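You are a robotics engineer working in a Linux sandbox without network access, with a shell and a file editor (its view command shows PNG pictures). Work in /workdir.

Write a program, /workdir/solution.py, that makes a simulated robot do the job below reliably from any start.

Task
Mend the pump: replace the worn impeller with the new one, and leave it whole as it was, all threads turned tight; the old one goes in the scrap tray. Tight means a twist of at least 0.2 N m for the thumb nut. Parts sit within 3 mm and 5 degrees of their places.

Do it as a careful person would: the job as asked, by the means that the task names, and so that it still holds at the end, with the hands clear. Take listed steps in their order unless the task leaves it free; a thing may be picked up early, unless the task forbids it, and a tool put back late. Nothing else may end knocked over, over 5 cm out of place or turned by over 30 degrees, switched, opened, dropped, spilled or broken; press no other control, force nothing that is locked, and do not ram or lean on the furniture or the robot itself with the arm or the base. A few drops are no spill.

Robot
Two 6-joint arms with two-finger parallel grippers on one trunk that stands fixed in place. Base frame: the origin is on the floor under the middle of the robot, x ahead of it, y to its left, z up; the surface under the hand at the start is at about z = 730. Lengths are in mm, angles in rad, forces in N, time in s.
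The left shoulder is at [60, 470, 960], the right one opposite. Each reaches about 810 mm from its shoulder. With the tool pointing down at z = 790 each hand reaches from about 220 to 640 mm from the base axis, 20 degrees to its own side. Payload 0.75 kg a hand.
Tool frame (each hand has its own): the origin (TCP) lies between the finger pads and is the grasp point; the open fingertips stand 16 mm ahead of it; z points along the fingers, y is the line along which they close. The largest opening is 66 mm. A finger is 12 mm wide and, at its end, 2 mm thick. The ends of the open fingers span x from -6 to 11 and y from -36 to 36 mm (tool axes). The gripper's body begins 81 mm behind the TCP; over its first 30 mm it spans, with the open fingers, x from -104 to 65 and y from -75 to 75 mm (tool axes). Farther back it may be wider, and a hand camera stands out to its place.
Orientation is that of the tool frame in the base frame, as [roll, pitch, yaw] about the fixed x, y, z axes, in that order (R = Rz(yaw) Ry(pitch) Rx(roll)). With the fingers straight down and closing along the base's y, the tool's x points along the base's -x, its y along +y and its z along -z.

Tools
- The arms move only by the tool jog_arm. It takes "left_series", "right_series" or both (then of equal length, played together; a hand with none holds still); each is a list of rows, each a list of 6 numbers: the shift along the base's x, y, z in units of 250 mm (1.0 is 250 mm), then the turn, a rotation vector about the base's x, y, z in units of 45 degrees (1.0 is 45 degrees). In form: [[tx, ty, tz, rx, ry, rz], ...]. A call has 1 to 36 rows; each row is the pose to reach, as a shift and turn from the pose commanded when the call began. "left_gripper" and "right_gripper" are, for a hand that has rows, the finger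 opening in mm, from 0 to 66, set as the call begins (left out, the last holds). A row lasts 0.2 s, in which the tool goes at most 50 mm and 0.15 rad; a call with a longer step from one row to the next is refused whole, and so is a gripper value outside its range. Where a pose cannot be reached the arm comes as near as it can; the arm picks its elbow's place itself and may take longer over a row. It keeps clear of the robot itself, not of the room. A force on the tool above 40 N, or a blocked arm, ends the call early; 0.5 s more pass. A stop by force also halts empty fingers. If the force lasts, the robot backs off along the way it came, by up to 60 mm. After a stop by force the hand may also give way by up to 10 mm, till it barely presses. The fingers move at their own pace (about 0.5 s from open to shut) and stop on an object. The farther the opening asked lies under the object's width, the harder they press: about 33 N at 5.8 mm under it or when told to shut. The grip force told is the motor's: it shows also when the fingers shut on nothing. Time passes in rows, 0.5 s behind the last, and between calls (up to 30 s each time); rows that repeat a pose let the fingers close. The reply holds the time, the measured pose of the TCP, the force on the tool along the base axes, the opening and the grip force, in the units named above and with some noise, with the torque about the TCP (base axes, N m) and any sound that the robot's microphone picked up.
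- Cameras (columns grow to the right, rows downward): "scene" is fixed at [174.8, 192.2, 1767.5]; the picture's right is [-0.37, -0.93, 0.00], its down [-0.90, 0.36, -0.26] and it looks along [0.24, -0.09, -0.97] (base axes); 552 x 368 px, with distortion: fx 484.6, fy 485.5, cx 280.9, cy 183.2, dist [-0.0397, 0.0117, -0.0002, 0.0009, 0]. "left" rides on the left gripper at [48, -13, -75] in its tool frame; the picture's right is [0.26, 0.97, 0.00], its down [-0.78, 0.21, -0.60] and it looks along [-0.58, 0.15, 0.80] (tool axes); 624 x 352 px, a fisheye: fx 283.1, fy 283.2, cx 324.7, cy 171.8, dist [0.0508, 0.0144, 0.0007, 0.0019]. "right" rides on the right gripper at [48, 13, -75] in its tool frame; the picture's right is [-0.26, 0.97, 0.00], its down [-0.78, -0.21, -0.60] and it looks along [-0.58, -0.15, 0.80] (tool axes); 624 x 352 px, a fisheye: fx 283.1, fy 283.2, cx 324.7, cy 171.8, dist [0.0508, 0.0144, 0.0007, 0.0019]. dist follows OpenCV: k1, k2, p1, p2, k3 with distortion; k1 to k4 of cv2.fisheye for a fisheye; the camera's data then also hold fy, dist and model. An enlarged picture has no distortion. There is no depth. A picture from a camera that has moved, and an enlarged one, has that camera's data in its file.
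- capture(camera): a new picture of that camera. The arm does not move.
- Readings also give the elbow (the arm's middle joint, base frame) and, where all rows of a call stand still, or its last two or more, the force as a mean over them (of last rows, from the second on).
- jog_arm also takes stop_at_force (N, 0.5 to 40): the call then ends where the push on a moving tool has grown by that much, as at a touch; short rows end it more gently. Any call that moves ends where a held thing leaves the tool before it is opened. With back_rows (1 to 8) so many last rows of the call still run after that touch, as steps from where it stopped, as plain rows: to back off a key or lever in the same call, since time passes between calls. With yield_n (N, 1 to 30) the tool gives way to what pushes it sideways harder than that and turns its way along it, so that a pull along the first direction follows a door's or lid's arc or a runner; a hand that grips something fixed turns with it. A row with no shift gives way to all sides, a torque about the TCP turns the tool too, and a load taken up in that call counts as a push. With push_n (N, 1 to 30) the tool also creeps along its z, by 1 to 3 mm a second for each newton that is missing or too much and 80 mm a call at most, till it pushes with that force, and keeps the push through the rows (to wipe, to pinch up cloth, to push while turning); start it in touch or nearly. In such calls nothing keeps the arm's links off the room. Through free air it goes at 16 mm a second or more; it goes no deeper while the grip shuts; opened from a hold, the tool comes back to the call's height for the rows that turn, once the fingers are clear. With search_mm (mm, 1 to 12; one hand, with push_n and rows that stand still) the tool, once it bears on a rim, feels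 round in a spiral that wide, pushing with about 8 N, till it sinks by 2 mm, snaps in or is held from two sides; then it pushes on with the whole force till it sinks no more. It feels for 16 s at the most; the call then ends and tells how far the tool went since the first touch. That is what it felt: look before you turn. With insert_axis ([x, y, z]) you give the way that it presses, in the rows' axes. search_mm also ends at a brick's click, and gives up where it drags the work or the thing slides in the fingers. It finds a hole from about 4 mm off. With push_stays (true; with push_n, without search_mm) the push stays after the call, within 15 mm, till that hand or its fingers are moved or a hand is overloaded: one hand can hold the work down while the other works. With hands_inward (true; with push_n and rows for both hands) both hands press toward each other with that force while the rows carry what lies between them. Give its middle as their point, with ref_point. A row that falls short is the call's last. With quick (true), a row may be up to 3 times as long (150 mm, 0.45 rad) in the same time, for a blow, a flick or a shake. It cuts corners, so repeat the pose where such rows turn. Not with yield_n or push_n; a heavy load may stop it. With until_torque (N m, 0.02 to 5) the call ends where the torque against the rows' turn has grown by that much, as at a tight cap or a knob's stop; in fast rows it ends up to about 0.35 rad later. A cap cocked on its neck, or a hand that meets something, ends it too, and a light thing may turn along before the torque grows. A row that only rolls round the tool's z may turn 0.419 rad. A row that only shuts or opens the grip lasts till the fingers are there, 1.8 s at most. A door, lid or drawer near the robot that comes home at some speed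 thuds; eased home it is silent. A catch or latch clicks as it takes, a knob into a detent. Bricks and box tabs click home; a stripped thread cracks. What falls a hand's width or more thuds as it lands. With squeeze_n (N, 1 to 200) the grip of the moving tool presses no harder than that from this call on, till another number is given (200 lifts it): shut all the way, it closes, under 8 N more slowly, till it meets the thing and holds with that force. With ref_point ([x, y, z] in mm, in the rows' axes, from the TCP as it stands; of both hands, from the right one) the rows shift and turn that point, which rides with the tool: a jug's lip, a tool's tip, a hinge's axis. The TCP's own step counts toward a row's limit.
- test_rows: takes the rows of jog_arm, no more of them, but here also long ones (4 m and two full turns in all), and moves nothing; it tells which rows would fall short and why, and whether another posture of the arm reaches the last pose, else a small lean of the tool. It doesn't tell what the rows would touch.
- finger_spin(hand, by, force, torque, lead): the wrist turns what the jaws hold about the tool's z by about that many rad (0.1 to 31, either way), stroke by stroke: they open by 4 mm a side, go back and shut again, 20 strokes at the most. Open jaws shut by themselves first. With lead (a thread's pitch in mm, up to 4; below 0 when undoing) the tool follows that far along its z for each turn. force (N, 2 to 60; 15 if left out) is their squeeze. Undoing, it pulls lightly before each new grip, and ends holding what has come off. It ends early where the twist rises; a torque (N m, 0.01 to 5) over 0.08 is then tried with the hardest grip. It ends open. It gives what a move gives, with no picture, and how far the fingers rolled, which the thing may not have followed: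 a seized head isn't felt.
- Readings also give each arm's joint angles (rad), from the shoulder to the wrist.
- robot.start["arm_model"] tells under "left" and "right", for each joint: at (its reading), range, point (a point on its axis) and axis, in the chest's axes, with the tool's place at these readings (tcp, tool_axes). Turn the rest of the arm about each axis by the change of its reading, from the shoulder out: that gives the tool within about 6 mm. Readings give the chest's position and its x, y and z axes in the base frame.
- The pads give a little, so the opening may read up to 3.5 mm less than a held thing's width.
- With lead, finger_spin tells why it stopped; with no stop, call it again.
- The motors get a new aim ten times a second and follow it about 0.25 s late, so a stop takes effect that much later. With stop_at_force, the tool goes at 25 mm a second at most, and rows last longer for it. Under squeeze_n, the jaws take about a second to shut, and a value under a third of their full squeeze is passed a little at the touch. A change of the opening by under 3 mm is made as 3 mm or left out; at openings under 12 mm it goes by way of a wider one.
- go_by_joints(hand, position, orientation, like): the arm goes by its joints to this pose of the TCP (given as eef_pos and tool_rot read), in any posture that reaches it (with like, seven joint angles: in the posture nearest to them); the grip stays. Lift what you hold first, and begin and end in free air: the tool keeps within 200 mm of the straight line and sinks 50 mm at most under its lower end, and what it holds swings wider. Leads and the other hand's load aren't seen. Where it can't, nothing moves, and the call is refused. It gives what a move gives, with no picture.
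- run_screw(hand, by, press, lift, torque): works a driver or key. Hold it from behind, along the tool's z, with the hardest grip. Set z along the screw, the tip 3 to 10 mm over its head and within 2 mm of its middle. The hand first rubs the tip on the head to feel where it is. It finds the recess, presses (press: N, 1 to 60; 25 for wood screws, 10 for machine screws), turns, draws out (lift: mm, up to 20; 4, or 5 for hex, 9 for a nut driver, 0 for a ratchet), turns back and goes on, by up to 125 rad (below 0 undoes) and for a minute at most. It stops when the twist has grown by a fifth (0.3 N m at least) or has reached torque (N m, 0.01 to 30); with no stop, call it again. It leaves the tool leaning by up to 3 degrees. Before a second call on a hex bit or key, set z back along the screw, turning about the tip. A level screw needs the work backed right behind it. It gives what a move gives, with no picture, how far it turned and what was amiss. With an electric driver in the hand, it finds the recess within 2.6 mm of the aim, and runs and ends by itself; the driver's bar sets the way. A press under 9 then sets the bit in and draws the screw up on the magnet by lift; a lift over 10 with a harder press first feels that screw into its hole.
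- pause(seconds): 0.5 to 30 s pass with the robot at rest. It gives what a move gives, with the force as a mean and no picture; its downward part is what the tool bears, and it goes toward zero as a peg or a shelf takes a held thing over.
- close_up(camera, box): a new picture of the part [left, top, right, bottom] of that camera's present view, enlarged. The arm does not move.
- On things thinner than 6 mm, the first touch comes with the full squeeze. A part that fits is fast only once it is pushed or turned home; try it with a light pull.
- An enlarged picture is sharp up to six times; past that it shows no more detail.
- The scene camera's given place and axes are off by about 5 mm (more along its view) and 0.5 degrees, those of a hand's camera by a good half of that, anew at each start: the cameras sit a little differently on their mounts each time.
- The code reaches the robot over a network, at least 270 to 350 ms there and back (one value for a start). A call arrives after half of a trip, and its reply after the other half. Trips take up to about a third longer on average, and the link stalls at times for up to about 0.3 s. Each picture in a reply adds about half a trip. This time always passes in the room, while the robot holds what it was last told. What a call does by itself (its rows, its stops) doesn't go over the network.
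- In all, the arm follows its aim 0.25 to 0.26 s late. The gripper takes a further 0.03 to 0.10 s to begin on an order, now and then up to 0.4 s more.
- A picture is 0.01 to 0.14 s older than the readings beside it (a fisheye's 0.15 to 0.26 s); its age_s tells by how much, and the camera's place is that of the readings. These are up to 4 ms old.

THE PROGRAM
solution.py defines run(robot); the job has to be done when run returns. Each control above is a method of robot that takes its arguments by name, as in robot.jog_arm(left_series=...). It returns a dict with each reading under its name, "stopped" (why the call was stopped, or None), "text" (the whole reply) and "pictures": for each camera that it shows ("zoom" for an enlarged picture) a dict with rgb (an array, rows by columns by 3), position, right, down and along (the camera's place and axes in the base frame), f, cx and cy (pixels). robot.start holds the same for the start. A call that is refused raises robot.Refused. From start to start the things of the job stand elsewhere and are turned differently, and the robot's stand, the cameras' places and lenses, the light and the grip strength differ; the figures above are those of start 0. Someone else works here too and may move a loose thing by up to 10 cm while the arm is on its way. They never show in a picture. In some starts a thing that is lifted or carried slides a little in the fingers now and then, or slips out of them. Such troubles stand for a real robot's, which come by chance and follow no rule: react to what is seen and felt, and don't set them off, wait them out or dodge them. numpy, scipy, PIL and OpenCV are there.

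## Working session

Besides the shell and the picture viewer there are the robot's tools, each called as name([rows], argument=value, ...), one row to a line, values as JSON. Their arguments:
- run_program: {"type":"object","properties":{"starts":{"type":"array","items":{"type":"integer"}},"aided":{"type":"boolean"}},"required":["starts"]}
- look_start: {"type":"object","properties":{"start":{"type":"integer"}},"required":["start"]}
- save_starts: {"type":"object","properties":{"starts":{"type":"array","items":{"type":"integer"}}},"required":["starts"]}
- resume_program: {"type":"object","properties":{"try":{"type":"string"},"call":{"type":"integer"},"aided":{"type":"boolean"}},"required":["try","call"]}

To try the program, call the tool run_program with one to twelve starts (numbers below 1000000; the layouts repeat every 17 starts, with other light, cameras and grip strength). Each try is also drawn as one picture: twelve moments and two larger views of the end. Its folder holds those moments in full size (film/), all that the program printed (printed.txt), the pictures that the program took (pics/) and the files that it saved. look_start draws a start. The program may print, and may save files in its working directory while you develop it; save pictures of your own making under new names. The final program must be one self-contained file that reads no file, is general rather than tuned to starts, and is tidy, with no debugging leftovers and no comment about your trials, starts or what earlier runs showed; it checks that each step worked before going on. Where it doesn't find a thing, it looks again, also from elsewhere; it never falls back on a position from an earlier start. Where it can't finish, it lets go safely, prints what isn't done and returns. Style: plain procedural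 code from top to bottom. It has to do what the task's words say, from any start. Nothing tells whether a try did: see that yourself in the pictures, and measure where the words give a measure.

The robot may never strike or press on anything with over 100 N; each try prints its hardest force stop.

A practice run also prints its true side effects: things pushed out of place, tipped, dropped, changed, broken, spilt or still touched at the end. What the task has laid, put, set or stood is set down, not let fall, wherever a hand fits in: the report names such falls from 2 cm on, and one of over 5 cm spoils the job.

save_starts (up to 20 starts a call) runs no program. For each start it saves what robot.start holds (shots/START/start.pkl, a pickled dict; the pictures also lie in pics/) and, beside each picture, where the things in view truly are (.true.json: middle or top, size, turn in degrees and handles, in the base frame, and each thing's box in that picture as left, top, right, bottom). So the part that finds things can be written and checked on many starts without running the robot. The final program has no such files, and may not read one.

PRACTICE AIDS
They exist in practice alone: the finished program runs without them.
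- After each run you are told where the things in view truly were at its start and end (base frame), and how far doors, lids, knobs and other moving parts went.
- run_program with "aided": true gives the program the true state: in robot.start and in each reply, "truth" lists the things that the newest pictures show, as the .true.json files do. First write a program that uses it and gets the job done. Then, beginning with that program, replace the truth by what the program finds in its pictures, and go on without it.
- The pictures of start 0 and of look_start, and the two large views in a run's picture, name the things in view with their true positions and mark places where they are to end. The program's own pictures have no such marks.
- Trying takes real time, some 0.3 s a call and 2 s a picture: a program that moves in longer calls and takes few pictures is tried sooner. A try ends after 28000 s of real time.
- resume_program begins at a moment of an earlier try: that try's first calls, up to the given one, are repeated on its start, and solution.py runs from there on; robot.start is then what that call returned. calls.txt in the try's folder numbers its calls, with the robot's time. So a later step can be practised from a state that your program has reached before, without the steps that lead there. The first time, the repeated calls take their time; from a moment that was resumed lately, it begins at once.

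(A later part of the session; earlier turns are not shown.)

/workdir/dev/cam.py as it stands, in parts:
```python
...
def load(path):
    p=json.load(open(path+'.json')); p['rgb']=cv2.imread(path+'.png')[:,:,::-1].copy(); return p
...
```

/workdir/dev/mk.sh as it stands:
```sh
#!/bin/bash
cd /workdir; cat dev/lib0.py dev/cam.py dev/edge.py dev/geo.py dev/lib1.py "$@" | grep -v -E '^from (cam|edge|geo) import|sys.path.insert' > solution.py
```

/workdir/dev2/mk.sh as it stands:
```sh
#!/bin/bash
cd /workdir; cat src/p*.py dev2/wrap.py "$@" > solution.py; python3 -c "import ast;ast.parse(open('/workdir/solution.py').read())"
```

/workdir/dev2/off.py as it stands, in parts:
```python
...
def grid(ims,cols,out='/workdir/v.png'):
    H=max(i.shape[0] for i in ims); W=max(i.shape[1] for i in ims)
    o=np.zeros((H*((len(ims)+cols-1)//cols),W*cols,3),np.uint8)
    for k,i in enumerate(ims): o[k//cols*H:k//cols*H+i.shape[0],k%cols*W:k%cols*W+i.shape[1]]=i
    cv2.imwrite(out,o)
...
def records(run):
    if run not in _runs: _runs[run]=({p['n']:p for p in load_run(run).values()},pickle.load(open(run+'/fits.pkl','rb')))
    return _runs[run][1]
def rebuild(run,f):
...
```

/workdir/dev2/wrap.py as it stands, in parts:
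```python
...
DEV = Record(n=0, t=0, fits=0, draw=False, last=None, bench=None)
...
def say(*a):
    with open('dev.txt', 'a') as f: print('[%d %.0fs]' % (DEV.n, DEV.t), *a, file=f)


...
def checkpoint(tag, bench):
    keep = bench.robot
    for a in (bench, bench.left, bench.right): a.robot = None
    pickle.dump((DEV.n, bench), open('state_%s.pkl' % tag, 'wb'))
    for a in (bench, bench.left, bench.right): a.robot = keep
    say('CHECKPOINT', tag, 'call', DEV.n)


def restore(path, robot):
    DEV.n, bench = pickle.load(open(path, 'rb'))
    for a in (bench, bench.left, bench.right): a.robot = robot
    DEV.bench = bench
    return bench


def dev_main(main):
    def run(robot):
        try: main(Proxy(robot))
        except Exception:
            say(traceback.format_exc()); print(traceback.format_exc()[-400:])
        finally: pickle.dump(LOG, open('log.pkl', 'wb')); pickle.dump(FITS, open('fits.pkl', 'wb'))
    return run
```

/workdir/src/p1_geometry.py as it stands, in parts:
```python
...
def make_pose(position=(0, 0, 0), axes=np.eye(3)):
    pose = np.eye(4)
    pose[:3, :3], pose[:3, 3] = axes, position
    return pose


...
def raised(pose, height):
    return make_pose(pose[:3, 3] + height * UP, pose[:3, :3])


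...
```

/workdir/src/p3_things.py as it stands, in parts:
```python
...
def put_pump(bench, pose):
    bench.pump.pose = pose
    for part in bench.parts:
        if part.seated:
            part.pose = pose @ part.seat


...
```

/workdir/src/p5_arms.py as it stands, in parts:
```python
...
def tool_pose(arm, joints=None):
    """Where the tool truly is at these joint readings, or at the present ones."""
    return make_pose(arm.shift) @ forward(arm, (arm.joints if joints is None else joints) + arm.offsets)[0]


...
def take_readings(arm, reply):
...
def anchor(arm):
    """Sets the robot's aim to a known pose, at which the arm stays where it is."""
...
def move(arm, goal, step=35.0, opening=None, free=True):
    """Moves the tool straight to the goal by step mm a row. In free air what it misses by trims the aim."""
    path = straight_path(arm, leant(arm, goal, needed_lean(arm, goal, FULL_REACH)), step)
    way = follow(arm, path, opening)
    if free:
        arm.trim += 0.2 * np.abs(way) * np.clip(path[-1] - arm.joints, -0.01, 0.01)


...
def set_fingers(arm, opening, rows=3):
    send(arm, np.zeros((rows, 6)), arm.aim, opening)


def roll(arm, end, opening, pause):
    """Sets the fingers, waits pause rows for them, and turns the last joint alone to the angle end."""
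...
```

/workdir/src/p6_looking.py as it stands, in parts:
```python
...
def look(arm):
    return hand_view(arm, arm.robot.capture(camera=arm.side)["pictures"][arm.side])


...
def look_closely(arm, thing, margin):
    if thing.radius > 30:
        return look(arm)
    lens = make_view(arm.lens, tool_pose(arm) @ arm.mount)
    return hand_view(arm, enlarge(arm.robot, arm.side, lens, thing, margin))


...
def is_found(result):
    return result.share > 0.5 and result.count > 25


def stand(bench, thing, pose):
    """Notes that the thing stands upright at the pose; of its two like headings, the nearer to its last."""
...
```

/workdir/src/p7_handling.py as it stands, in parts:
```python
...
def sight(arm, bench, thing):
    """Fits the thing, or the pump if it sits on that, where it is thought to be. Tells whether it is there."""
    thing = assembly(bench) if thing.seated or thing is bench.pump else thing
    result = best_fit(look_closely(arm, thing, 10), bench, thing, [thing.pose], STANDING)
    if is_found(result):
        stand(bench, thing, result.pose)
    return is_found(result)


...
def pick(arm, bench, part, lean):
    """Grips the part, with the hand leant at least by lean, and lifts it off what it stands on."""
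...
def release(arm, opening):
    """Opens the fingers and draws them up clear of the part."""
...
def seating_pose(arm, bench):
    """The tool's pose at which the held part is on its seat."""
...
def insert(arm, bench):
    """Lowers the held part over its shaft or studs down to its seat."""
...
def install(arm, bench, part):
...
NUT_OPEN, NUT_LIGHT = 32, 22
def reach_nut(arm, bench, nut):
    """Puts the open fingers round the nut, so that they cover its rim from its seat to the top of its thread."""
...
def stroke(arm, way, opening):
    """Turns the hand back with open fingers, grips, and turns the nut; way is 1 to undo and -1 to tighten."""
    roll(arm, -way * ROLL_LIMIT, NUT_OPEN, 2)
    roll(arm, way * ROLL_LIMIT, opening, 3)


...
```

```bash
cd /workdir; ls runs/005_start0; cat runs/005_start0/printed.txt | cut -c1-400 | tail -40; grep -n -B3 -A6 finger_spin runs/005_start0/solution.py | cut -c1-220 | tail -50
```

```text
calls.txt
film
film.png
log.pkl
pics
printed.txt
solution.py
look 580 0.71 true [419.48 229.46 974.57] dp [-0.92  1.66  2.47] dR [ 0.57  0.09 -2.2 ]
   settle 0 [ 3.38 -3.34  4.17] [  3.25  -3.03 -10.52   1.36  -4.74   2.68] [ -4.62  -0.68 -18.42   0.98  18.61  -3.12]
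   settle 1 [-0.62  3.46 -1.53] [-5.89  4.38 -0.96 -2.61 10.6  -4.64] [  1.27  -5.06 -17.46   3.59   8.01   1.52]
   settle 2 [1.68 0.26 1.47] [-1.71 -2.5  -1.61 -1.34 -3.82 -1.08] [  2.97  -2.56 -16.81   4.93  11.83   2.6 ]
   settle 3 [-1.52  0.76 -0.53] [-2.02  2.08 -1.15  4.26  9.89 -3.58] [  4.99  -4.64 -15.65   0.67   1.95   9.1 ]
   settle 4 [ 0.08 -0.84  0.17] [ 0.82  0.03 -0.65  2.17 -1.1   0.02] [  4.16  -4.66 -15.65  -1.5    3.05   9.08]
look 430 0.61 true [429.07 295.24 912.23] dp [-0.93  1.74  2.53] dR [ 0.5   0.15 -2.16]
   settle 0 [ 2.67 -2.76  0.63] [ 6.46  2.51 -6.27 -7.58 -8.12 12.01] [-2.44 -7.17 -9.38  6.08 11.16 -3.08]
   settle 1 [-1.33  0.84  1.93] [-4.24 -5.01  0.47  8.77  9.09 -5.62] [ 1.8  -2.17 -9.85 -2.69  2.07  2.54]
   settle 2 [ 0.07  0.34 -2.67] [ 0.25  4.45  3.25 -2.54 -7.1   0.32] [  1.55  -6.61 -12.63  -0.15   9.18   2.22]
   settle 3 [-3.23 -1.16  2.63] [ 5.05 -8.8   3.66  2.08  9.22  4.94] [ -3.24   2.19 -16.29  -2.23  -0.04  -2.39]
   settle 4 [ 1.57 -1.66 -2.37] [  5.39   2.72   4.92  -8.04 -20.41   8.17] [ -8.63  -0.53 -21.21   5.81  20.37 -14.56]
look 369 0.58 true [430.79 294.54 879.7 ] dp [-0.71  1.94  2.6 ] dR [ 0.48 -0.37 -2.29]
   settle 0 [-0.71  0.04 -0.5 ] [-2.23 -1.1   3.8   6.96 -2.89 -9.26] [ -6.4    0.57 -25.01  -1.15  23.25  -5.3 ]
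   settle 1 [-2.11  1.54 -0.2 ] [-0.72  1.33 -1.23 -1.29 14.44  0.64] [ -5.68  -1.86 -23.78   0.14   8.82  -5.94]
   settle 2 [ 1.19 -0.56  0.8 ] [-0.23 -0.09 -2.97  0.58 -1.21  0.1 ] [ -5.68  -1.86 -20.81   0.14  10.03  -5.4 ]
   settle 3 [ 0.59 -0.46  1.9 ] [ 1.04 -3.09 -2.47 -1.53  2.19  2.49] [ -5.68   1.23 -18.34   7.67   7.84  -7.8 ]
   settle 4 [ 0.19 -1.46 -0.8 ] [ -0.01  -1.03   4.89   7.48 -12.16  -5.45] [ -5.68   2.26 -23.23   0.18  20.    -2.35]
look 312 0.54 true [428.96 294.72 868.41] dp [-0.94  2.12  2.81] dR [ 0.46 -0.41 -2.32]
 t 42.1 pos [429.9 292.6 865.6] cmd-pos [ 2.4   0.47 -5.08] cmd-rot [0.29 1.   0.11]  F [-0.3, 0.7, 9.1] T [-0.05, 0.14, 0.0] w 39.6 0.1
   SAID None {'t': 118.8, 'left_ft_force': [-0.8, 0.7, 0.1], 'left_mean force': [-0.82, 0.28, -0.71], 'left_grip_width': 66.0, 'left_grip_force': 0.0, 'fingers rolled': -3.211, 'strokes': 5}
 t 118.8 pos [432.8 291.6 867.5] cmd-pos [-0.5   1.47 -6.98] cmd-rot [  -3.64   -2.82 -126.32]  F [-0.8, 0.7, 0.1] T [-0.08, -0.11, 0.03] w 66.0 0.0
[0.429, 0.36, 0.0, 1.745, 0.042, 1.066, 2.655]
   truth thumb nut [430.0, 296.0, 858.0] [26.0, 26.0, 16.0] 92.0 0
   truth thumb nut [429.0, 164.0, 858.0] [26.0, 26.0, 16.0] -90.0 0
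   SAID None {'t': 215.0, 'left_ft_force': [1.8, -0.9, 0.0], 'left_mean force': [0.82, -0.72, 0.4], 'left_grip_width': 66.0, 'left_grip_force': 0.0, 'fingers rolled': -3.438, 'strokes': 4}
 t 215.0 pos [428.6 290.5 861.1] cmd-pos [ 3.7   2.57 -0.58] cmd-rot [  -4.44   -4.81 -126.72]  F [1.8, -0.9, 0.0] T [0.07, 0.05, -0.04] w 66.0 0.0
[0.422, 0.368, 0.0, 1.758, 0.073, 1.059, 2.639]
   truth thumb nut [430.0, 296.0, 859.0] [26.0, 26.0, 16.0] -79.0 0
   truth thumb nut [429.0, 164.0, 858.0] [26.0, 26.0, 16.0] -90.0 0
   SAID the grip shut on nothing {'t': 272.0, 'left_ft_force': [0.3, -0.5, 0.1], 'left_mean force': [-0.37, -0.34, 2.07], 'left_grip_width': 23.4, 'left_grip_force': 32.7, 'fingers rolled': -0.471, 'strokes': 1}
 t 272.0 pos [428.4 288.8 868.4] cmd-pos [ 3.9   4.27 -7.88] cmd-rot [ -2.42  -4.85 -63.71]  F [0.3, -0.5, 0.1] T [-0.1, -0.18, 0.02] w 23.4 32.7
[0.426, 0.37, 0.0, 1.726, 0.072, 1.112, 1.546]
   truth thumb nut [431.0, 295.0, 859.0] [26.0, 26.0, 16.0] -30.0 0
   truth thumb nut [429.0, 163.0, 858.0] [26.0, 26.0, 16.0] -90.0 0
   SAID None {'t': 334.9, 'left_ft_force': [-1.8, 1.1, -0.1], 'left_mean force': [-1.22, 0.61, -0.83], 'left_grip_width': 65.7, 'left_grip_force': 0.1, 'fingers rolled': -2.374, 'strokes': 3}
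 t 334.9 pos [432.2 291.8 868.2] cmd-pos [ 0.1   1.27 -7.68] cmd-rot [  -6.06   -5.89 -111.47]  F [-1.8, 1.1, -0.1] T [-0.03, -0.09, 0.01] w 65.7 0.1
[0.412, 0.386, 0.0, 1.703, 0.082, 1.134, 2.363]
   truth thumb nut [431.0, 295.0, 859.0] [26.0, 26.0, 16.0] 85.0 0
   truth thumb nut [430.0, 163.0, 858.0] [26.0, 26.0, 16.0] -90.0 0
372-    go(h,P+(0,66,140),0,verbose=True); look(h,SO,pose)
373-    go(h,P+(0,66,127),0,verbose=True); look(h,SO,pose); zoom(h,[240,60,420,240]); show(h)
374-    for i in range(4):
375:        r=rec('spin',robot.finger_spin(hand=h,by=-6.28,force=20,lead=-1.0)); said(r); show(h); print(r['left_joint angles'])
376-        tr(cap(h),'thumb nut')
377-  finally: dump()
```

```bash
cd /workdir; python3 - <<'E'
import re
p='src/p7_handling.py'; s=open(p).read()
s=s.replace('''    if is_found(result):
        stand(bench, thing, result.pose)
    return is_found(result)
''','''    if arm.held and result.count < 100:
        return True
    if is_found(result):
        stand(bench, thing, result.pose)
    return is_found(result)
''')
open(p,'w').write(s)
E
cat > dev2/x8.py <<'E'

def zoom_on(arm, point, radius):
    look_closely(arm, Record(pose=make_pose(point), face=0, radius=radius), 5)
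def truths(): say('   TRUTH', [(t['name'], t['centre'], t['yaw'], t['tilt']) for t in DEV.last.get('truth', []) if 'centre' in t])
def main(robot):
    bench = restore('/workdir/runs/015_start1/state_swapped.pkl', robot); left, right = bench.left, bench.right
    left.trim[:] = 0; anchor(left)
    install(left, bench, bench.new); truths()
    part = bench.cap
    pick(left, bench, part, 0); insert(left, bench)
    goal = seating_pose(left, bench); goal[:2, 3] = tool_pose(left)[:2, 3]
    for d in (5, 7, 9, 11, 13, 15):
        move(left, raised(goal, -d), 2, free=False); say(DEV.last['text'][-200:].replace('\n', '|'))
        look(left); truths()
        if 'click' in DEV.last['text'] or left.force[2] > 28: break
    move(left, raised(goal, -1), 3, free=False)
    part.seated = True; release(left, 28); put_pump(bench, bench.pump.pose); sight(left, bench, bench.pump); truths()
    checkpoint('cap', bench)
    for part in (bench.cover, bench.strainer):
        install(left, bench, part); truths()
    checkpoint('closed', bench)
    for nut in bench.nuts:
        install(left, bench, nut); truths(); checkpoint(nut.name.split()[0], bench)
run = dev_main(main)
E
dev2/mk.sh dev2/x8.py; sed -n 245,249p runs/015_start1/calls.txt
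```

```text
245 553.0 s capture
246 556.0 s jog_arm
247 561.0 s jog_arm
248 566.6 s jog_arm
249 569.7 s jog_arm
```

resume_program(try="015_start1", call=247, aided=true)

```text
start 1: the program ran to its end; ended at 817 s after 138 calls; force stops 0; side effects: pump nut is still touched; picture: runs/016_start1/film.png
truly, at the start (base frame, mm): new impeller middle [470.0, -142.0, 753.0], turned 120.0 degrees; pump cover middle [429.0, 130.0, 852.0], turned -90.0 degrees; inlet strainer middle [429.0, 130.0, 863.0], turned -90.0 degrees; thumb nut middle [429.0, 196.0, 858.0], turned -90.0 degrees; thumb nut middle [429.0, 64.0, 858.0], turned -90.0 degrees; scrap tray top [339.0, -140.0, 746.0], turned -90.0 degrees; scrap tray middle [339.0, -140.0, 754.0], turned -90.0 degrees; coolant pump middle [436.0, 130.0, 802.0], turned -90.0 degrees; pump board middle [409.0, 130.0, 742.0], turned -90.0 degrees
truly, at the end (base frame, mm): pump cover middle [430.0, 129.0, 852.0], turned -89.0 degrees; inlet strainer middle [430.0, 128.0, 863.0], turned -90.0 degrees; thumb nut middle [431.0, 309.0, 750.0], turned 17.0 degrees; thumb nut middle [430.0, 63.0, 864.0], turned -2.0 degrees; worn impeller middle [341.0, -138.0, 757.0], turned -105.0 degrees; scrap tray top [339.0, -140.0, 746.0], turned -90.0 degrees; coolant pump middle [437.0, 129.0, 802.0], turned -90.0 degrees; pump board middle [409.0, 130.0, 742.0], turned -90.0 degrees; scrap tray middle [339.0, -140.0, 754.0], turned -90.0 degrees; leaflet middle [715.0, 63.0, 863.0], turned -94.0 degrees
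  try: return f(*a, **k)
                ~^^^^^^^^^
  File "solution.py", line 1107, in install
    insert(arm, bench)
    ~~~~~~^^^^^^^^^^^^
  File "solution.py", line 1246, in g
    try: return f(*a, **k)
                ~^^^^^^^^^
  File "solution.py", line 1101, in insert
    raise RuntimeError("the %s stuck on its way down" % part.name)
RuntimeError: the right thumb nut stuck on its way down
```

```bash
cd /workdir; sed -n '/INSERT/,$p' runs/016_start1/dev.txt | cut -c1-215 | sed 's/move left //' | awk '/INSERT/{on=1} /PICK/{on=0} on||/TRUTH|CHECKP/' | sed -n 14,140p
```

```text
[271 606s]     fingers 29 F [-2.9  2.3 -0.8] T [ 0.   -0.03  0.  ] w 29.1 0
[272 608s]     (438.5 138.5 862.6 | h -43.1 tilt 0.6 -0.2) off [-0.09 -0.13  0.57 -0.1  -0.07 -0.05] F [ 0.4 -0.4 -0.9] T [0.07 0.1  0.  ] w 29.1 0
[273 610s]     (438.5 138.5 892.6 | h -43.1 tilt 0.6 -0.2) off [-0.42 -0.42  0.95 -0.19  0.09 -0.1 ] F [ 2.4 -1.9  0.7] T [0.1  0.08 0.04] w 66.0 0
[274 610s]   fit 5 pump share 0.55 n 175 (438.6 138.3 741.9 | h 0.5 tilt 0.0 0.0) moved [ 0.21  0.07  0.16 -0.01  0.01  0.05] [(436.0, 130.0, 802.0, -90.0, 0)]
[274 610s]    TRUTH [('new impeller', [429.0, 130.0, 831.0], -158.0, 0), ('pump cover', [481.0, 434.0, 754.0], -90.0, 0), ('inlet strainer', [349.0, 435.0, 759.0], -90.0, 0), ('hub cap', [501.0, 308.0, 749.0], -79.0
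[284 628s] INSERT left
[285 631s]     (512.1 317.8 924.0 | h -31.8 tilt -0.1 0.1) off [ 0.72 -0.8  -1.17 -0.05 -0.16  0.16] F [ 3.4 -2.   0.5] T [ 0.02  0.08 -0.01] w 16.9 32
[286 634s]     (438.9 138.1 924.0 | h -43.0 tilt -0.1 0.0) off [-1.06  0.75 -0.32  0.09  0.1   0.27] F [-2.7  3.9 -2. ] T [-0.13 -0.09 -0.05] w 16.9 33
[287 636s]     (438.9 138.1 883.7 | h -43.0 tilt -0.1 0.0) off [ 0.32 -0.78 -1.11 -0.01  0.09 -0.09] F [ 4.  -3.9  0.9] T [ 0.12  0.03 -0.03] w 16.9 33
[288 636s]   fit 8 pump share 0.51 n 112 (438.6 138.4 742.6 | h 0.2 tilt 0.0 0.0) moved [-0.08  0.1   0.77 -0.02  0.   -0.32] [(436.0, 130.0, 802.0, -90.0, 0)]
[288 636s] CHECK_GRASP left
[289 636s]   fit 9 hub cap share 0.90 n 19 (439.1 137.8 862.2 | h 0.4 tilt -0.0 0.1) moved [ 0.48  0.22  0.25 -0.08 -0.08  0.  ] [(429.0, 129.0, 869.0, -90.0, 0)]
[290 639s]     (438.8 138.2 874.4 | h -43.0 tilt -0.1 0.0) off [ 0.44  0.05  1.3   0.06 -0.12 -0.04] F [-0.5  0.8 -1.7] T [-0.06 -0.13  0.  ] w 16.9 33
[293 644s]     settle 3 off [-0.14 -0.26 -0.19 -0.14 -0.1  -0.03] trim [ 0.22  0.23 -0.94  1.31  0.7  -0.09]
[294 646s]     (438.8 138.2 865.4 | h -43.0 tilt -0.1 0.0) off [-0.08  0.16 -0.28  0.07 -0.05  0.01] F [-3.9  1.9 -1.6] T [-0.04 -0.11  0.01] w 16.9 33
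[295 648s]     (438.7 138.4 859.9 | h -43.0 tilt -0.1 0.0) off [ 0.74 -0.8   2.44 -0.05 -0.02  0.02] F [-1.5  1.3  3.7] T [-0.05 -0.09 -0.01] w 16.9 33
[296 650s] TEXT heard: snap
[296 650s]     (439.4 137.6 857.4 | h -43.0 tilt -0.1 0.0) off [-0.3   0.2   4.04 -0.05 -0.02  0.02] F [-4.9  3.4  1.5] T [ 0.02 -0.07 -0.02] w 16.9 33
[296 650s] 1, -466.9, 1266.0]|left joints allow a turn about the tool's z of: [2.967, -2.967]|chest position: [0.0, -0.1, 960.0]|chest axes: [[1.0, 0.0, 0.0001], [0.0, 1.0, 0.0], [-0.0001, 0.0, 1.0]]|heard: snap
[297 650s]    TRUTH [('new impeller', [429.0, 129.0, 831.0], -158.0, 0), ('pump cover', [481.0, 434.0, 754.0], -90.0, 0), ('inlet strainer', [349.0, 435.0, 759.0], -90.0, 0), ('hub cap', [429.0, 130.0, 849.0], -90.0
[298 652s]     (439.4 137.6 855.4 | h -43.0 tilt -0.1 0.0) off [-0.19  0.2   5.94 -0.22 -0.04 -0.09] F [-1.7  1.2  7.9] T [0.1 0.  0. ] w 16.9 33
[298 652s]  [55.1, -466.9, 1266.0]|left joints allow a turn about the tool's z of: [2.967, -2.967]|chest position: [-0.1, 0.0, 960.0]|chest axes: [[1.0, 0.0, 0.0002], [0.0, 1.0, -0.0001], [-0.0002, 0.0001, 1.0]]
[299 652s]    TRUTH [('new impeller', [429.0, 129.0, 831.0], -158.0, 0), ('pump cover', [481.0, 434.0, 754.0], -90.0, 0), ('inlet strainer', [349.0, 435.0, 759.0], -90.0, 0), ('hub cap', [429.0, 130.0, 849.0], -90.0
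[300 655s]     (439.4 137.6 853.4 | h -43.0 tilt -0.1 0.0) off [-0.18  0.13  7.81 -0.19 -0.28  0.04] F [-3.6  3.   8.6] T [ 0.14  0.09 -0.04] w 16.9 33
[300 655s]  [55.1, -466.9, 1266.0]|left joints allow a turn about the tool's z of: [2.967, -2.967]|chest position: [-0.1, 0.0, 960.0]|chest axes: [[1.0, 0.0, 0.0003], [0.0, 1.0, -0.0001], [-0.0003, 0.0001, 1.0]]
[301 655s]    TRUTH [('new impeller', [429.0, 129.0, 831.0], -158.0, 0), ('pump cover', [481.0, 434.0, 754.0], -90.0, 0), ('inlet strainer', [349.0, 435.0, 759.0], -90.0, 0), ('hub cap', [429.0, 129.0, 849.0], -90.0
[302 658s]     (439.4 137.6 851.4 | h -43.0 tilt -0.1 0.0) off [ 0.02  0.12  9.72 -0.24 -0.24  0.1 ] F [-6.6  5.5 12.4] T [ 0.16  0.15 -0.02] w 16.9 33
[302 658s]  [55.1, -466.9, 1266.0]|left joints allow a turn about the tool's z of: [2.967, -2.967]|chest position: [-0.3, 0.0, 960.0]|chest axes: [[1.0, 0.0, 0.0004], [0.0, 1.0, -0.0001], [-0.0004, 0.0001, 1.0]]
[303 658s]    TRUTH [('new impeller', [430.0, 129.0, 831.0], -158.0, 0), ('pump cover', [481.0, 434.0, 754.0], -90.0, 0), ('inlet strainer', [349.0, 435.0, 759.0], -90.0, 0), ('hub cap', [429.0, 129.0, 849.0], -90.0
[304 661s]     (439.4 137.6 849.4 | h -43.0 tilt -0.1 0.0) off [ 0.03  0.12 11.62 -0.4  -0.25  0.1 ] F [-9.1  7.6  7.1] T [0.   0.02 0.  ] w 16.9 33
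[304 661s]  [55.1, -466.9, 1266.0]|left joints allow a turn about the tool's z of: [2.967, -2.967]|chest position: [-0.1, 0.0, 960.0]|chest axes: [[1.0, 0.0, 0.0003], [0.0, 1.0, -0.0001], [-0.0003, 0.0001, 1.0]]
[305 661s]    TRUTH [('new impeller', [430.0, 129.0, 831.0], -158.0, 0), ('pump cover', [481.0, 434.0, 754.0], -90.0, 0), ('inlet strainer', [349.0, 435.0, 759.0], -90.0, 0), ('hub cap', [429.0, 129.0, 849.0], -90.0
[306 664s]     (439.4 137.6 847.4 | h -43.0 tilt -0.1 0.0) off [ 0.23 -0.05 13.48 -0.3  -0.49  0.05] F [-9.4  7.6 13.5] T [ 0.05  0.05 -0.02] w 16.9 32
[306 664s]  [55.1, -466.9, 1266.0]|left joints allow a turn about the tool's z of: [2.967, -2.967]|chest position: [-0.3, 0.0, 960.0]|chest axes: [[1.0, 0.0, 0.0004], [0.0, 1.0, -0.0001], [-0.0004, 0.0001, 1.0]]
[307 664s]    TRUTH [('new impeller', [430.0, 129.0, 831.0], -158.0, 0), ('pump cover', [481.0, 434.0, 754.0], -90.0, 0), ('inlet strainer', [349.0, 435.0, 759.0], -90.0, 0), ('hub cap', [429.0, 129.0, 849.0], -90.0
[308 666s]     (439.4 137.6 861.4 | h -43.0 tilt -0.1 0.0) off [-0.19 -0.09 -0.17 -0.12 -0.11  0.03] F [-0.5  0.9 -5.4] T [ 0.   -0.1  -0.07] w 16.9 33
[309 668s]     fingers 28 F [-3.2  2.6 -1.2] T [-0.03 -0.07 -0.03] w 27.8 0
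[310 670s]     (438.4 138.3 873.7 | h -42.9 tilt -0.2 0.2) off [-0.8   0.36  0.49 -0.1   0.09  0.05] F [ 1.2 -1.  -0.7] T [ 0.08  0.03 -0.01] w 27.8 0
[311 672s]     (438.4 138.3 903.7 | h -42.9 tilt -0.2 0.2) off [-0.3   0.32  0.33 -0.04 -0.03  0.02] F [ 1.1 -0.8  0.2] T [0.11 0.04 0.01] w 65.8 0
[312 672s]   fit 10 pump share 0.63 n 238 (439.0 137.9 742.3 | h 0.5 tilt 0.0 -0.0) moved [ 0.39 -0.46 -0.39  0.01  0.02  0.32] [(436.0, 129.0, 802.0, -90.0, 0)]
[312 672s]    TRUTH [('new impeller', [430.0, 129.0, 831.0], -158.0, 0), ('pump cover', [481.0, 434.0, 754.0], -90.0, 0), ('inlet strainer', [349.0, 435.0, 759.0], -90.0, 0), ('hub cap', [429.0, 129.0, 849.0], -90.0
[312 672s] CHECKPOINT cap call 312
[312 672s] INSTALL left cover
[322 691s] INSERT left
[323 694s]     (490.2 442.7 924.0 | h -4.9 tilt -0.3 -0.2) off [-1.07  0.33 -2.5  -0.09  0.31 -0.07] F [-2.8  0.8 -3.3] T [ 0.03 -0.13 -0.01] w 43.2 33
[324 698s]     (440.1 137.9 924.0 | h -5.0 tilt 0.1 -0.1) off [-0.78  0.38 -3.99  0.43  0.46  0.07] F [-2.4  3.7 -4. ] T [-0.1  -0.09 -0.01] w 43.2 33
[325 700s]     (440.1 137.9 903.9 | h -5.0 tilt 0.1 -0.1) off [ 0.05 -0.17  0.15 -0.1  -0.04  0.06] F [-0.6  0.3 -3.4] T [-0.06 -0.14 -0.02] w 43.2 33
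[326 700s]   fit 13 pump share 0.45 n 15 (438.7 137.9 742.2 | h 0.5 tilt 0.0 -0.0) moved [-0.23 -0.02 -0.05  0.    0.    0.  ] [(436.0, 129.0, 802.0, -90.0, 0)]
[326 700s] CHECK_GRASP left
[327 700s]   fit 14 cover share 0.70 n 87 (438.9 137.6 877.2 | h 0.7 tilt -0.1 0.2) moved [ 0.07  0.01  0.89 -0.15  0.01  0.15] [(430.0, 129.0, 889.0, -90.0, 0)]
[328 703s]     (440.1 137.9 893.9 | h -5.0 tilt 0.1 -0.1) off [ 0.52 -0.45 -0.82  0.09  0.05  0.12] F [ 3.8 -3.4 -1.4] T [0.06 0.11 0.02] w 43.2 33
[331 707s]     settle 3 off [ 0.01 -0.06 -0.22  0.09  0.11  0.11] trim [ 0.16 -2.2  -3.15  1.69  2.31 -1.88]
[332 710s]     (440.1 137.9 884.9 | h -5.0 tilt 0.1 -0.1) off [ 1.16 -0.73  4.46 -0.21 -0.17  0.14] F [-1.5  0.   2.1] T [ 0.15 -0.03  0.13] w 43.2 33
[333 716s]     FEEL (2.0, 0.012) off [ 0.95  1.    3.3  -0.28 -0.57  0.11] F [ 4.8 -1.8  1.3] T [-0.04  0.07 -0.15] w 43.2 33
[334 723s]     FEEL (3.5, 0.012) off [-0.05  1.09  0.73  0.07 -0.31 -0.17] F [ 2.4  0.8 -3.8] T [-0.14 -0.06 -0.27] w 43.2 33
[335 725s]     (440.1 139.0 875.9 | h -5.0 tilt 0.1 -0.1) off [ 0.38 -0.4  -0.42  0.09 -0.09 -0.3 ] F [ 2.8 -1.8 -2.3] T [ 0.12  0.   -0.11] w 43.2 33
[336 728s]     (440.1 139.0 865.4 | h -5.0 tilt 0.1 -0.1) off [ 0.05 -0.89  3.   -0.19 -0.08 -0.38] F [ 0.4 -1.6 -1.4] T [-0.02  0.05 -0.06] w 43.2 32
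[337 729s]     fingers 53 F [-1.6  1.2 -1.2] T [-0.03 -0.1  -0.03] w 53.3 0
[338 731s]     (440.0 138.3 880.6 | h -5.2 tilt 0.2 -0.2) off [ 1.02 -1.01  2.27 -0.26 -0.2  -0.07] F [ 2.7 -0.9 -0.5] T [ 0.06 -0.01 -0.02] w 53.3 0
[339 733s]     (440.0 138.3 910.6 | h -5.2 tilt 0.2 -0.2) off [-0.71  0.81  1.92 -0.06 -0.07 -0.11] F [-1.3  2.8 -1.5] T [-0.02 -0.09 -0.02] w 66.0 0
[340 733s]   fit 15 pump share 0.72 n 196 (438.9 137.9 742.0 | h 0.9 tilt -0.0 -0.0) moved [-0.05 -0.06 -0.28  0.01 -0.02  0.34] [(436.0, 129.0, 802.0, -90.0, 0)]
[340 733s]    TRUTH [('new impeller', [430.0, 129.0, 831.0], -158.0, 0), ('pump cover', [430.0, 129.0, 852.0], -89.0, 0), ('inlet strainer', [349.0, 435.0, 759.0], -90.0, 0), ('hub cap', [429.0, 129.0, 849.0], -90.0
[340 733s] INSTALL left strainer
[351 754s] INSERT left
[352 756s]     (358.5 445.0 924.0 | h -6.9 tilt -0.3 0.3) off [-0.49  0.86 -1.25  0.19  0.12 -0.08] F [-0.5 -0.4 -0.5] T [-0.05  0.06  0.02] w 52.0 33
[353 760s]     (439.4 137.8 924.0 | h -6.9 tilt -0.3 0.0) off [ 0.66  0.33 -0.38  0.09  0.06  0.08] F [ 0.7 -1.1  0.4] T [ 0.02  0.08 -0.03] w 52.0 32
[354 762s]     (439.4 137.8 907.1 | h -6.9 tilt -0.3 0.0) off [ 0.36 -0.13  0.23 -0.15 -0.16 -0.05] F [-1.5  0.9 -0.3] T [-0.07 -0.1   0.01] w 52.0 32
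[355 762s]   fit 18 pump share 0.78 n 62 (439.1 137.8 742.0 | h 0.8 tilt -0.0 0.0) moved [ 0.21 -0.12  0.08 -0.01 -0.02 -0.09] [(436.0, 129.0, 802.0, -90.0, 0)]
[355 762s] CHECK_GRASP left
[356 762s]   fit 19 strainer share 0.79 n 188 (439.6 137.1 876.8 | h 0.8 tilt -0.2 0.2) moved [ 0.2  -0.08  0.6  -0.06 -0.07  0.  ] [(431.0, 129.0, 893.0, -89.0, 0)]
[357 765s]     (439.4 137.8 897.1 | h -6.9 tilt -0.3 0.0) off [ 0.5   0.96 -1.62  0.36  0.24 -0.  ] F [-2.7  2.7 -1.2] T [-0.06 -0.07 -0.02] w 52.0 33
[361 771s]     settle 4 off [-0.18 -0.33 -0.23  0.24  0.14 -0.01] trim [ 0.12 -0.92 -0.66  0.97  0.98 -0.92]
[362 773s]     (439.4 137.8 888.1 | h -6.9 tilt -0.3 0.0) off [-0.21 -0.61 -1.61  0.13  0.14 -0.12] F [ 4.8 -4.6 -1.3] T [0.08 0.13 0.  ] w 52.0 33
[363 776s]     (439.2 137.2 874.6 | h -6.9 tilt -0.3 0.0) off [ 0.28 -0.03  2.63 -0.03 -0.38 -0.46] F [ 3.2 -2.9  5.9] T [ 0.46  0.2  -0.12] w 52.0 32
[364 777s]     fingers 63 F [-0.4 -0.3  0.5] T [ 0.02  0.02 -0.01] w 63.2 0
[365 779s]     (439.4 137.2 889.3 | h -7.0 tilt 0.1 0.0) off [ 0.21  0.69  0.16 -0.03 -0.16 -0.05] F [ 0.1 -0.2 -0.7] T [ 0.05  0.01 -0.01] w 63.2 0
[366 782s]     (439.4 137.2 919.3 | h -7.0 tilt 0.1 0.0) off [-0.39  0.53  1.13  0.06 -0.02 -0.05] F [-3.  3. -2.] T [-0.05 -0.07  0.  ] w 66.0 0
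[367 782s]   fit 20 pump share 0.80 n 328 (439.1 137.1 742.2 | h 0.6 tilt 0.0 -0.0) moved [ 0.21 -0.75  0.27  0.04  0.01 -0.27] [(436.0, 129.0, 802.0, -90.0, 0)]
[367 782s]    TRUTH [('new impeller', [430.0, 129.0, 831.0], -158.0, 0), ('pump cover', [430.0, 129.0, 852.0], -89.0, 0), ('inlet strainer', [430.0, 128.0, 863.0], -90.0, 0), ('hub cap', [429.0, 129.0, 849.0], -90.0
[367 782s] CHECKPOINT closed call 367
[367 782s] INSTALL left right thumb nut
[375 797s] INSERT left
[376 800s]     (366.9 317.5 924.0 | h -6.2 tilt -0.2 -0.0) off [ 0.01  1.21 -1.3   0.2  -0.15 -0.16] F [ 0.1 -0.2 -0.3] T [ 0.08  0.07 -0.04] w 24.2 33
[377 804s]     (440.0 70.9 924.0 | h -48.0 tilt -0.1 0.1) off [-0.51  1.8  -1.27  0.32  0.22  0.13] F [ 3.2 -3.1 -0.1] T [0.05 0.08 0.01] w 24.2 33
[378 806s]     (440.0 70.9 898.5 | h -48.0 tilt -0.1 0.1) off [ 0.7   0.    2.23 -0.17 -0.02 -0.  ] F [-3.8  5.  -1.8] T [-0.11 -0.06  0.02] w 24.2 33
[379 806s]   fit 23 pump share 0.83 n 231 (439.3 137.5 742.1 | h 0.6 tilt 0.0 -0.0) moved [ 0.21  0.34 -0.15  0.05  0.02 -0.02] [(436.0, 129.0, 802.0, -90.0, 0)]
[379 806s] CHECK_GRASP left
[380 806s]   fit 24 right thumb nut share 0.55 n 29 (440.5 71.3 878.5 | h 0.6 tilt -0.1 0.1) moved [-0.2   0.38 -0.5  -0.01 -0.01  0.  ] [(431.0, 309.0, 750.0, 17.0, 0), (432.0, 62.0, 884.0, -2.0, 0)]
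[381 809s]     (440.1 71.3 888.3 | h -48.0 tilt -0.1 0.1) off [ 0.38 -0.04 -1.01 -0.04  0.01  0.03] F [ 0.6 -0.4 -0.6] T [-0.02 -0.05  0.02] w 24.2 33
[383 812s]     settle 2 off [ 0.17  0.25 -0.6  -0.04  0.09  0.03] trim [ 0.3   0.15 -2.02  1.83  1.77 -2.12]
[384 814s]     (440.1 71.3 879.3 | h -48.0 tilt -0.1 0.1) off [-1.1   0.55  1.6   0.05  0.08  0.01] F [-1.2  1.   5.3] T [0.02 0.02 0.02] w 24.2 33
[385 816s]     (439.0 71.8 875.8 | h -48.0 tilt -0.1 0.1) off [ 0.01  0.02  5.06 -0.19 -0.16  0.04] F [ 0.2 -0.8  6.5] T [-0.07  0.07  0.02] w 24.2 33
[385 816s] TROUBLE in insert the right thumb nut stuck on its way down
[385 816s] Traceback (most recent call last):
  File "solution.py", line 1272, in run
    try: main(Proxy(robot))
         ~~~~^^^^^^^^^^^^^^
  File "solution.py", line 1299, in main
    install(left, bench, nut); truths(); checkpoint(nut.name.split()[0], bench)
    ~~~~~~~^^^^^^^^^^^^^^^^^^
  File "solution.py", line 1246, in g
    try: return f(*a, **k)
                ~^^^^^^^^^
  File "solution.py", line 1107, in install
    insert(arm, bench)
    ~~~~~~^^^^^^^^^^^^
  File "solution.py", line 1246, in g
    try: return f(*a, **k)
                ~^^^^^^^^^
  File "solution.py", line 1101, in insert
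    raise RuntimeError("the %s stuck on its way down" % part.name)
RuntimeError: the right thumb nut stuck on its way down
```

```bash
cd /workdir; grep -n "nut share" runs/016_start1/dev.txt | cut -c1-200; cat > dev2/t9.py <<'E'
exec(open('/workdir/dev2/off.py').read())
ims=[]
for run,k in (('015_start1',25),('015_start1',30),('015_start1',24),('015_start1',23)):
    run='runs/'+run; f=[f for f in records(run) if f['k']==k][0]; v,b,t=rebuild(run,f)
    im=cv2.imread(v.file); print(im.shape); im=(255*(im/255.)**.7).astype(np.uint8); ims.append(cv2.resize(im,(560,560)))
grid(ims,2)
E
python3 dev2/t9.py
```

```text
146:[370 788s]   fit 21 right thumb nut share 0.56 n 50 (366.9 317.3 744.8 | h 42.6 tilt -0.0 0.0) moved [ 0.08 -0.42  0.88 -0.   -0.   -0.  ] [(431.0, 309.0, 750.0, 17.0, 0), (358.0, 309.0, 750.0, 40
152:[374 795s]   fit 22 right thumb nut share 0.47 n 26 (366.7 317.3 743.9 | h 42.7 tilt -0.0 -0.0) moved [-0.34  0.04 -0.53 -0.01  0.02  0.  ] [(431.0, 309.0, 750.0, 17.0, 0), (358.0, 309.0, 750.0, 4
160:[380 806s]   fit 24 right thumb nut share 0.55 n 29 (440.5 71.3 878.5 | h 0.6 tilt -0.1 0.1) moved [-0.2   0.38 -0.5  -0.01 -0.01  0.  ] [(431.0, 309.0, 750.0, 17.0, 0), (432.0, 62.0, 884.0, -2.0,
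(624, 624, 3)
(624, 624, 3)
(624, 624, 3)
(624, 624, 3)
```

View /workdir/v.png

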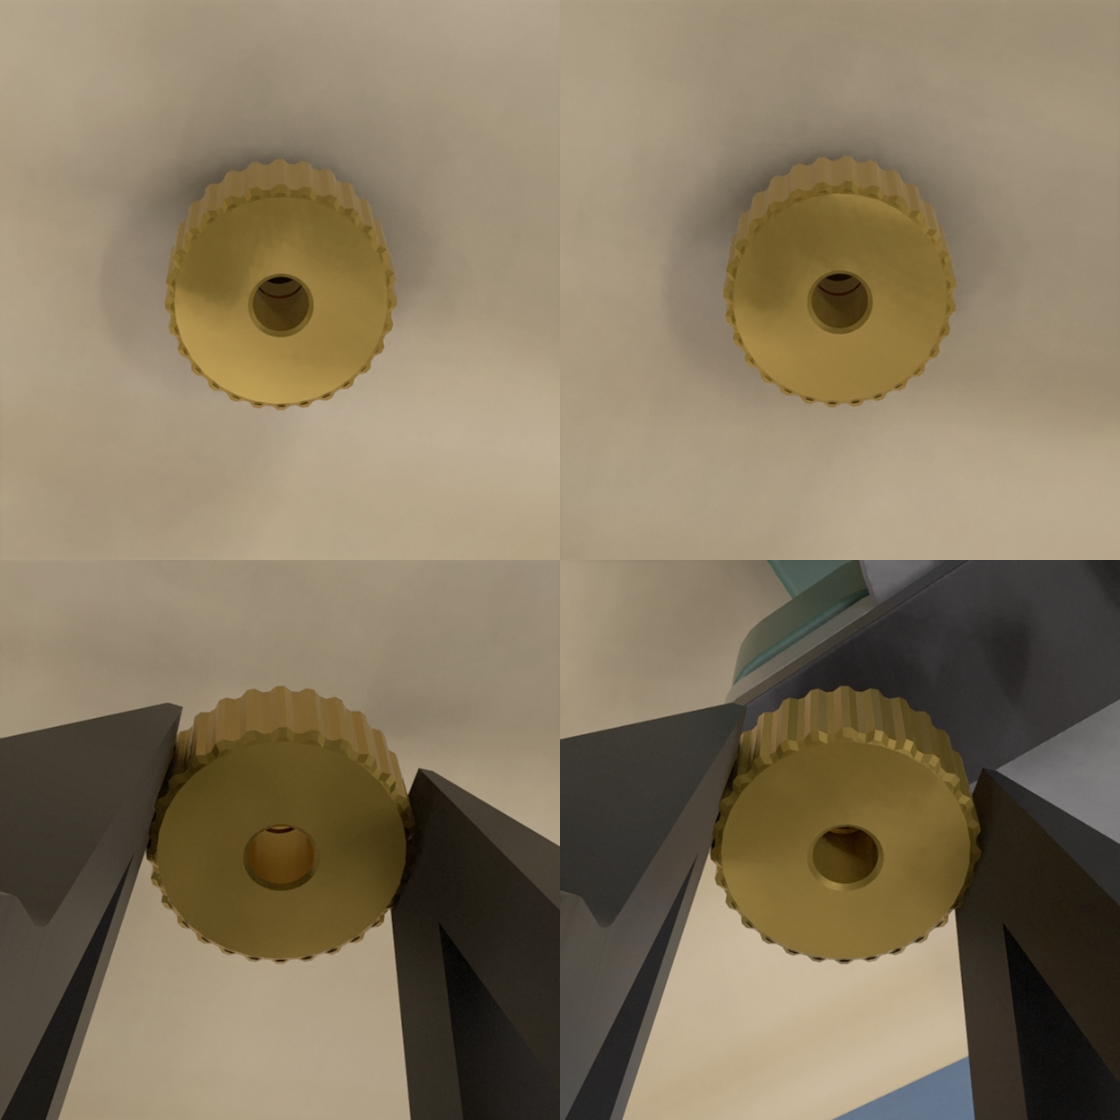

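```bash
cd /workdir; grep -A1 "CHECK_GRASP" runs/015_start2/dev.txt | grep fit | cut -c1-220; tail -32 runs/015_start2/dev.txt | head -16 | cut -c1-200; python3 - <<'E'
import pickle
L=pickle.load(open('/workdir/runs/015_start2/log.pkl','rb'))
for l in L[-3:]: print(l['n'],l['name'],l['r']['text'][:1500]); print()
E
```

```text
[47 132s]   fit 21 right thumb nut share 0.48 n 23 (525.5 75.1 856.9 | h -0.3 tilt -0.1 0.1) moved [-0.32  0.54  0.56 -0.08 -0.05 -0.  ] [(529.0, 196.0, 858.0, -90.0, 0), (528.0, 65.0, 864.0, 9.0, 0)]
[52 143s]   fit 22 right thumb nut share 0.50 n 24 (454.5 321.4 774.4 | h 7.8 tilt -0.1 -0.0) moved [-1.    0.62  0.92 -0.04 -0.09 -0.  ] [(529.0, 196.0, 858.0, -90.0, 0), (460.0, 312.0, 782.0, 17.0, 0)]
[90 248s]   fit 26 left thumb nut share 0.54 n 29 (525.4 207.3 856.2 | h -0.4 tilt -0.1 0.1) moved [ 0.01  0.35  0.44 -0.03 -0.   -0.  ] [(528.0, 197.0, 864.0, -17.0, 0), (463.0, 311.0, 750.0, 17.0, 0)]
[95 257s]   fit 27 left thumb nut share 0.37 n 20 (526.1 322.5 774.4 | h 11.6 tilt -0.1 -0.1) moved [-0.32  0.21  0.7  -0.04 -0.03 -0.  ] [(531.0, 313.0, 783.0, -5.0, 0), (463.0, 311.0, 750.0, 17.0, 0)]
[113 286s]   fit 30 strainer share 0.81 n 201 (526.7 141.0 847.9 | h -0.2 tilt -0.0 0.3) moved [ 0.39 -0.09  2.28 -0.29  0.08 -0.09] [(529.0, 131.0, 865.0, -90.0, 0)]
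[117 297s] TEXT stopped in row 8 (left hand): the held thing left the tool; the commanded pose is now the measured one
[118 298s] TROUBLE in park the left arm fell short: stopped in row 8 (left hand): the held thing left the tool; the commanded pose is now the measured one
[118 298s] Traceback (most recent call last):
  File "solution.py", line 1270, in run
    try: main(Proxy(robot))
         ~~~~^^^^^^^^^^^^^^
  File "solution.py", line 1286, in main
    park(left, bench, part, wish, [left])
    ~~~~^^^^^^^^^^^^^^^^^^^^^^^^^^^^^^^^^
  File "solution.py", line 1244, in g
    try: return f(*a, **k)
                ~^^^^^^^^^
  File "solution.py", line 1042, in park
    travel(arm, bench, raised(goal, 30))
    ~~~~~~^^^^^^^^^^^^^^^^^^^^^^^^^^^^^^
  File "solution.py", line 914, in travel
116 jog_arm t: 294.6
left_eef_pos: [449.3, 435.3, 925.0]
left_tool_rot: [-3.089, 0.065, 2.651]
left_ft_force: [2.9, -0.5, 0.1]
left_torque: [0.05, 0.04, 0.04]
left_grip_width: 52.5
left_grip_force: 33.0
left_joint angles: [0.051, 0.169, 0.0, 1.819, 0.084, 1.119, -0.476]
left_elbow: [169.2, 464.0, 1245.9]
right_eef_pos: [329.9, -600.2, 1011.8]
right_tool_rot: [3.14, 0.005, 2.697]
right_ft_force: [-0.4, -0.5, -0.6]
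right_torque: [-0.02, 0.01, -0.04]
right_grip_width: 65.9
right_grip_force: 0.0
right_joint angles: [-0.45, -0.183, 0.0, 1.936, 0.002, 1.384, -0.005]
right_elbow: [63.2, -471.9, 1266.1]
left joints allow a turn about the tool's z of: [2.443, -3.491]
chest position: [-0.0, -0.0, 960.0]
chest axes: [[1.0, 0.0, 0.0], [0.0, 1.0, 0.0], [0.0, 0.0, 1.0]]

117 jog_arm t: 296.6
left_eef_pos: [449.5, 440.7, 812.1]
left_tool_rot: [-3.101, 0.056, 2.677]
left_ft_force: [-0.6, -0.8, 2.1]
left_torque: [-0.01, 0.04, -0.04]
left_grip_width: 0.0
left_grip_force: 25.8
left_joint angles: [0.045, 0.375, 0.0, 1.951, 0.082, 0.784, -0.48]
left_elbow: [225.0, 463.0, 1217.2]
right_eef_pos: [329.9, -600.2, 1011.8]
right_tool_rot: [3.14, 0.005, 2.697]
right_ft_force: [0.3, 0.0, -0.1]
right_torque: [0.04, 0.0, -0.04]
right_grip_width: 65.9
right_grip_force: 0.1
right_joint angles: [-0.45, -0.183, 0.0, 1.936, 0.002, 1.384, -0.005]
right_elbow: [63.2, -471.9, 1266.1]
left joints allow a turn about the tool's z of: [2.443, -3.491]
chest position: [-0.0, -0.0, 960.0]
chest axes: [[1.0, 0.0, 0.0], [0.0, 1.0, 0.0], [0.0, 0.0, 1.0]]
stopped in row 8 (left hand): the held thing left the tool; the commanded pose is now the measured one

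118 go_by_joints t: 297.6
left_eef_pos: [447.9, 440.7, 808.9]
left_tool_rot: [-3.103, 0.061, 2.677]
left_ft_force: [4.9, 0.4, -1.0]
left_torque: [0.02, 0.12, -0.03]
left_grip_width: 0.0
left_grip_force: 25.5
left_joint angles: [0.045, 0.375, 0.0, 1.965, 0.086, 0.763, -0.482]
left_elbow: [225.0, 463.0, 1217.2]
right_eef_pos: [329.9, -600.2, 1011.8]
right_tool_rot: [3.14, 0.005, 2.697]
right_ft_force: [1.1, 0.1, -0.6]
right_torque: [0.02, 0.03, -0.01]
right_grip_width: 65.9
right_grip_force: 0.0
right_joint angles: [-0.45, -0.183, 0.0, 1.936, 0.002, 1.384, -0.005]
right_elbow: [63.2, -471.9, 1266.1]
chest position: [-0.0, -0.0, 960.0]
chest axes: [[1.0, 0.0, 0.0], [0.0, 1.0, 0.0], [0.0, 0.0, 1.0]]
```

```bash
cd /workdir; cat > dev2/x9.py <<'E'

def truths(): say('   TRUTH', [(t['name'], t['centre'], t['yaw'], t['tilt']) for t in DEV.last.get('truth', []) if 'centre' in t and 'nut' in t['name']])
def main(robot):
    bench = restore('/workdir/runs/016_start1/state_closed.pkl', robot); left, right = bench.left, bench.right
    DEV.n = 385
    take_readings(left, robot.start); anchor(left)
    nut = bench.nuts[0]; nut.seated = True; put_pump(bench, bench.pump.pose)
    release(left, 35)
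    goal = reach_nut(left, bench, nut); checkpoint('nut_on', bench)
    for count in range(8):
        stroke(left, -1, NUT_LIGHT); look(left); truths()
    roll(left, 1.5, NUT_OPEN, 2); look(left); truths(); checkpoint('snug', bench)
    set_fingers(left, 0)
    for k in range(12):
        roll(left, left.aim[5] - 0.02, 0, 0)
    look(left); truths()
    for k in range(6):
        roll(left, left.aim[5] - 0.1, 0, 0)
    look(left); truths()
    roll(left, 0, NUT_OPEN, 2); look(left); truths()
run = dev_main(main)
E
dev2/mk.sh dev2/x9.py; tail -3 runs/016_start1/calls.txt
```

```text
383 812.0 s jog_arm
384 814.5 s jog_arm
385 816.4 s jog_arm
```

resume_program(try="016_start1", call=385, aided=true)

```text
start 1: the program ran to its end; ended at 898 s after 31 calls; force stops 0; side effects: none; picture: runs/017_start1/film.png
truly, at the start (base frame, mm): new impeller middle [470.0, -142.0, 753.0], turned 120.0 degrees; pump cover middle [429.0, 130.0, 852.0], turned -90.0 degrees; inlet strainer middle [429.0, 130.0, 863.0], turned -90.0 degrees; thumb nut middle [429.0, 196.0, 858.0], turned -90.0 degrees; thumb nut middle [429.0, 64.0, 858.0], turned -90.0 degrees; scrap tray top [339.0, -140.0, 746.0], turned -90.0 degrees; scrap tray middle [339.0, -140.0, 754.0], turned -90.0 degrees; coolant pump middle [436.0, 130.0, 802.0], turned -90.0 degrees; pump board middle [409.0, 130.0, 742.0], turned -90.0 degrees
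truly, at the end (base frame, mm): pump cover middle [429.0, 130.0, 852.0], turned -90.0 degrees; inlet strainer middle [429.0, 129.0, 863.0], turned -90.0 degrees; thumb nut middle [431.0, 309.0, 750.0], turned 17.0 degrees; thumb nut middle [428.0, 64.0, 858.0], turned -38.0 degrees; worn impeller middle [340.0, -138.0, 757.0], turned -105.0 degrees; scrap tray top [339.0, -140.0, 746.0], turned -90.0 degrees; coolant pump middle [435.0, 130.0, 802.0], turned -90.0 degrees; pump board middle [409.0, 130.0, 742.0], turned -90.0 degrees; scrap tray middle [339.0, -140.0, 754.0], turned -90.0 degrees; leaflet middle [715.0, 63.0, 863.0], turned -94.0 degrees
:5], end], opening)
    ~~~~^^^^^^^^^^^^^^^^^^^^^^^^^^^^^^^^^^^^^^^^^^^^^^^^^^^^^^^^^^^^^^^^^^^^^^^^^^^^^^^^^^^^^^^
  File "solution.py", line 611, in send
    raise RuntimeError("the %s arm fell short: %s" % (arm.side, reply["stopped"] or "out of reach"))
RuntimeError: the left arm fell short: stopped in row 17 (left hand): the held thing left the tool; the commanded pose is now the measured one
```

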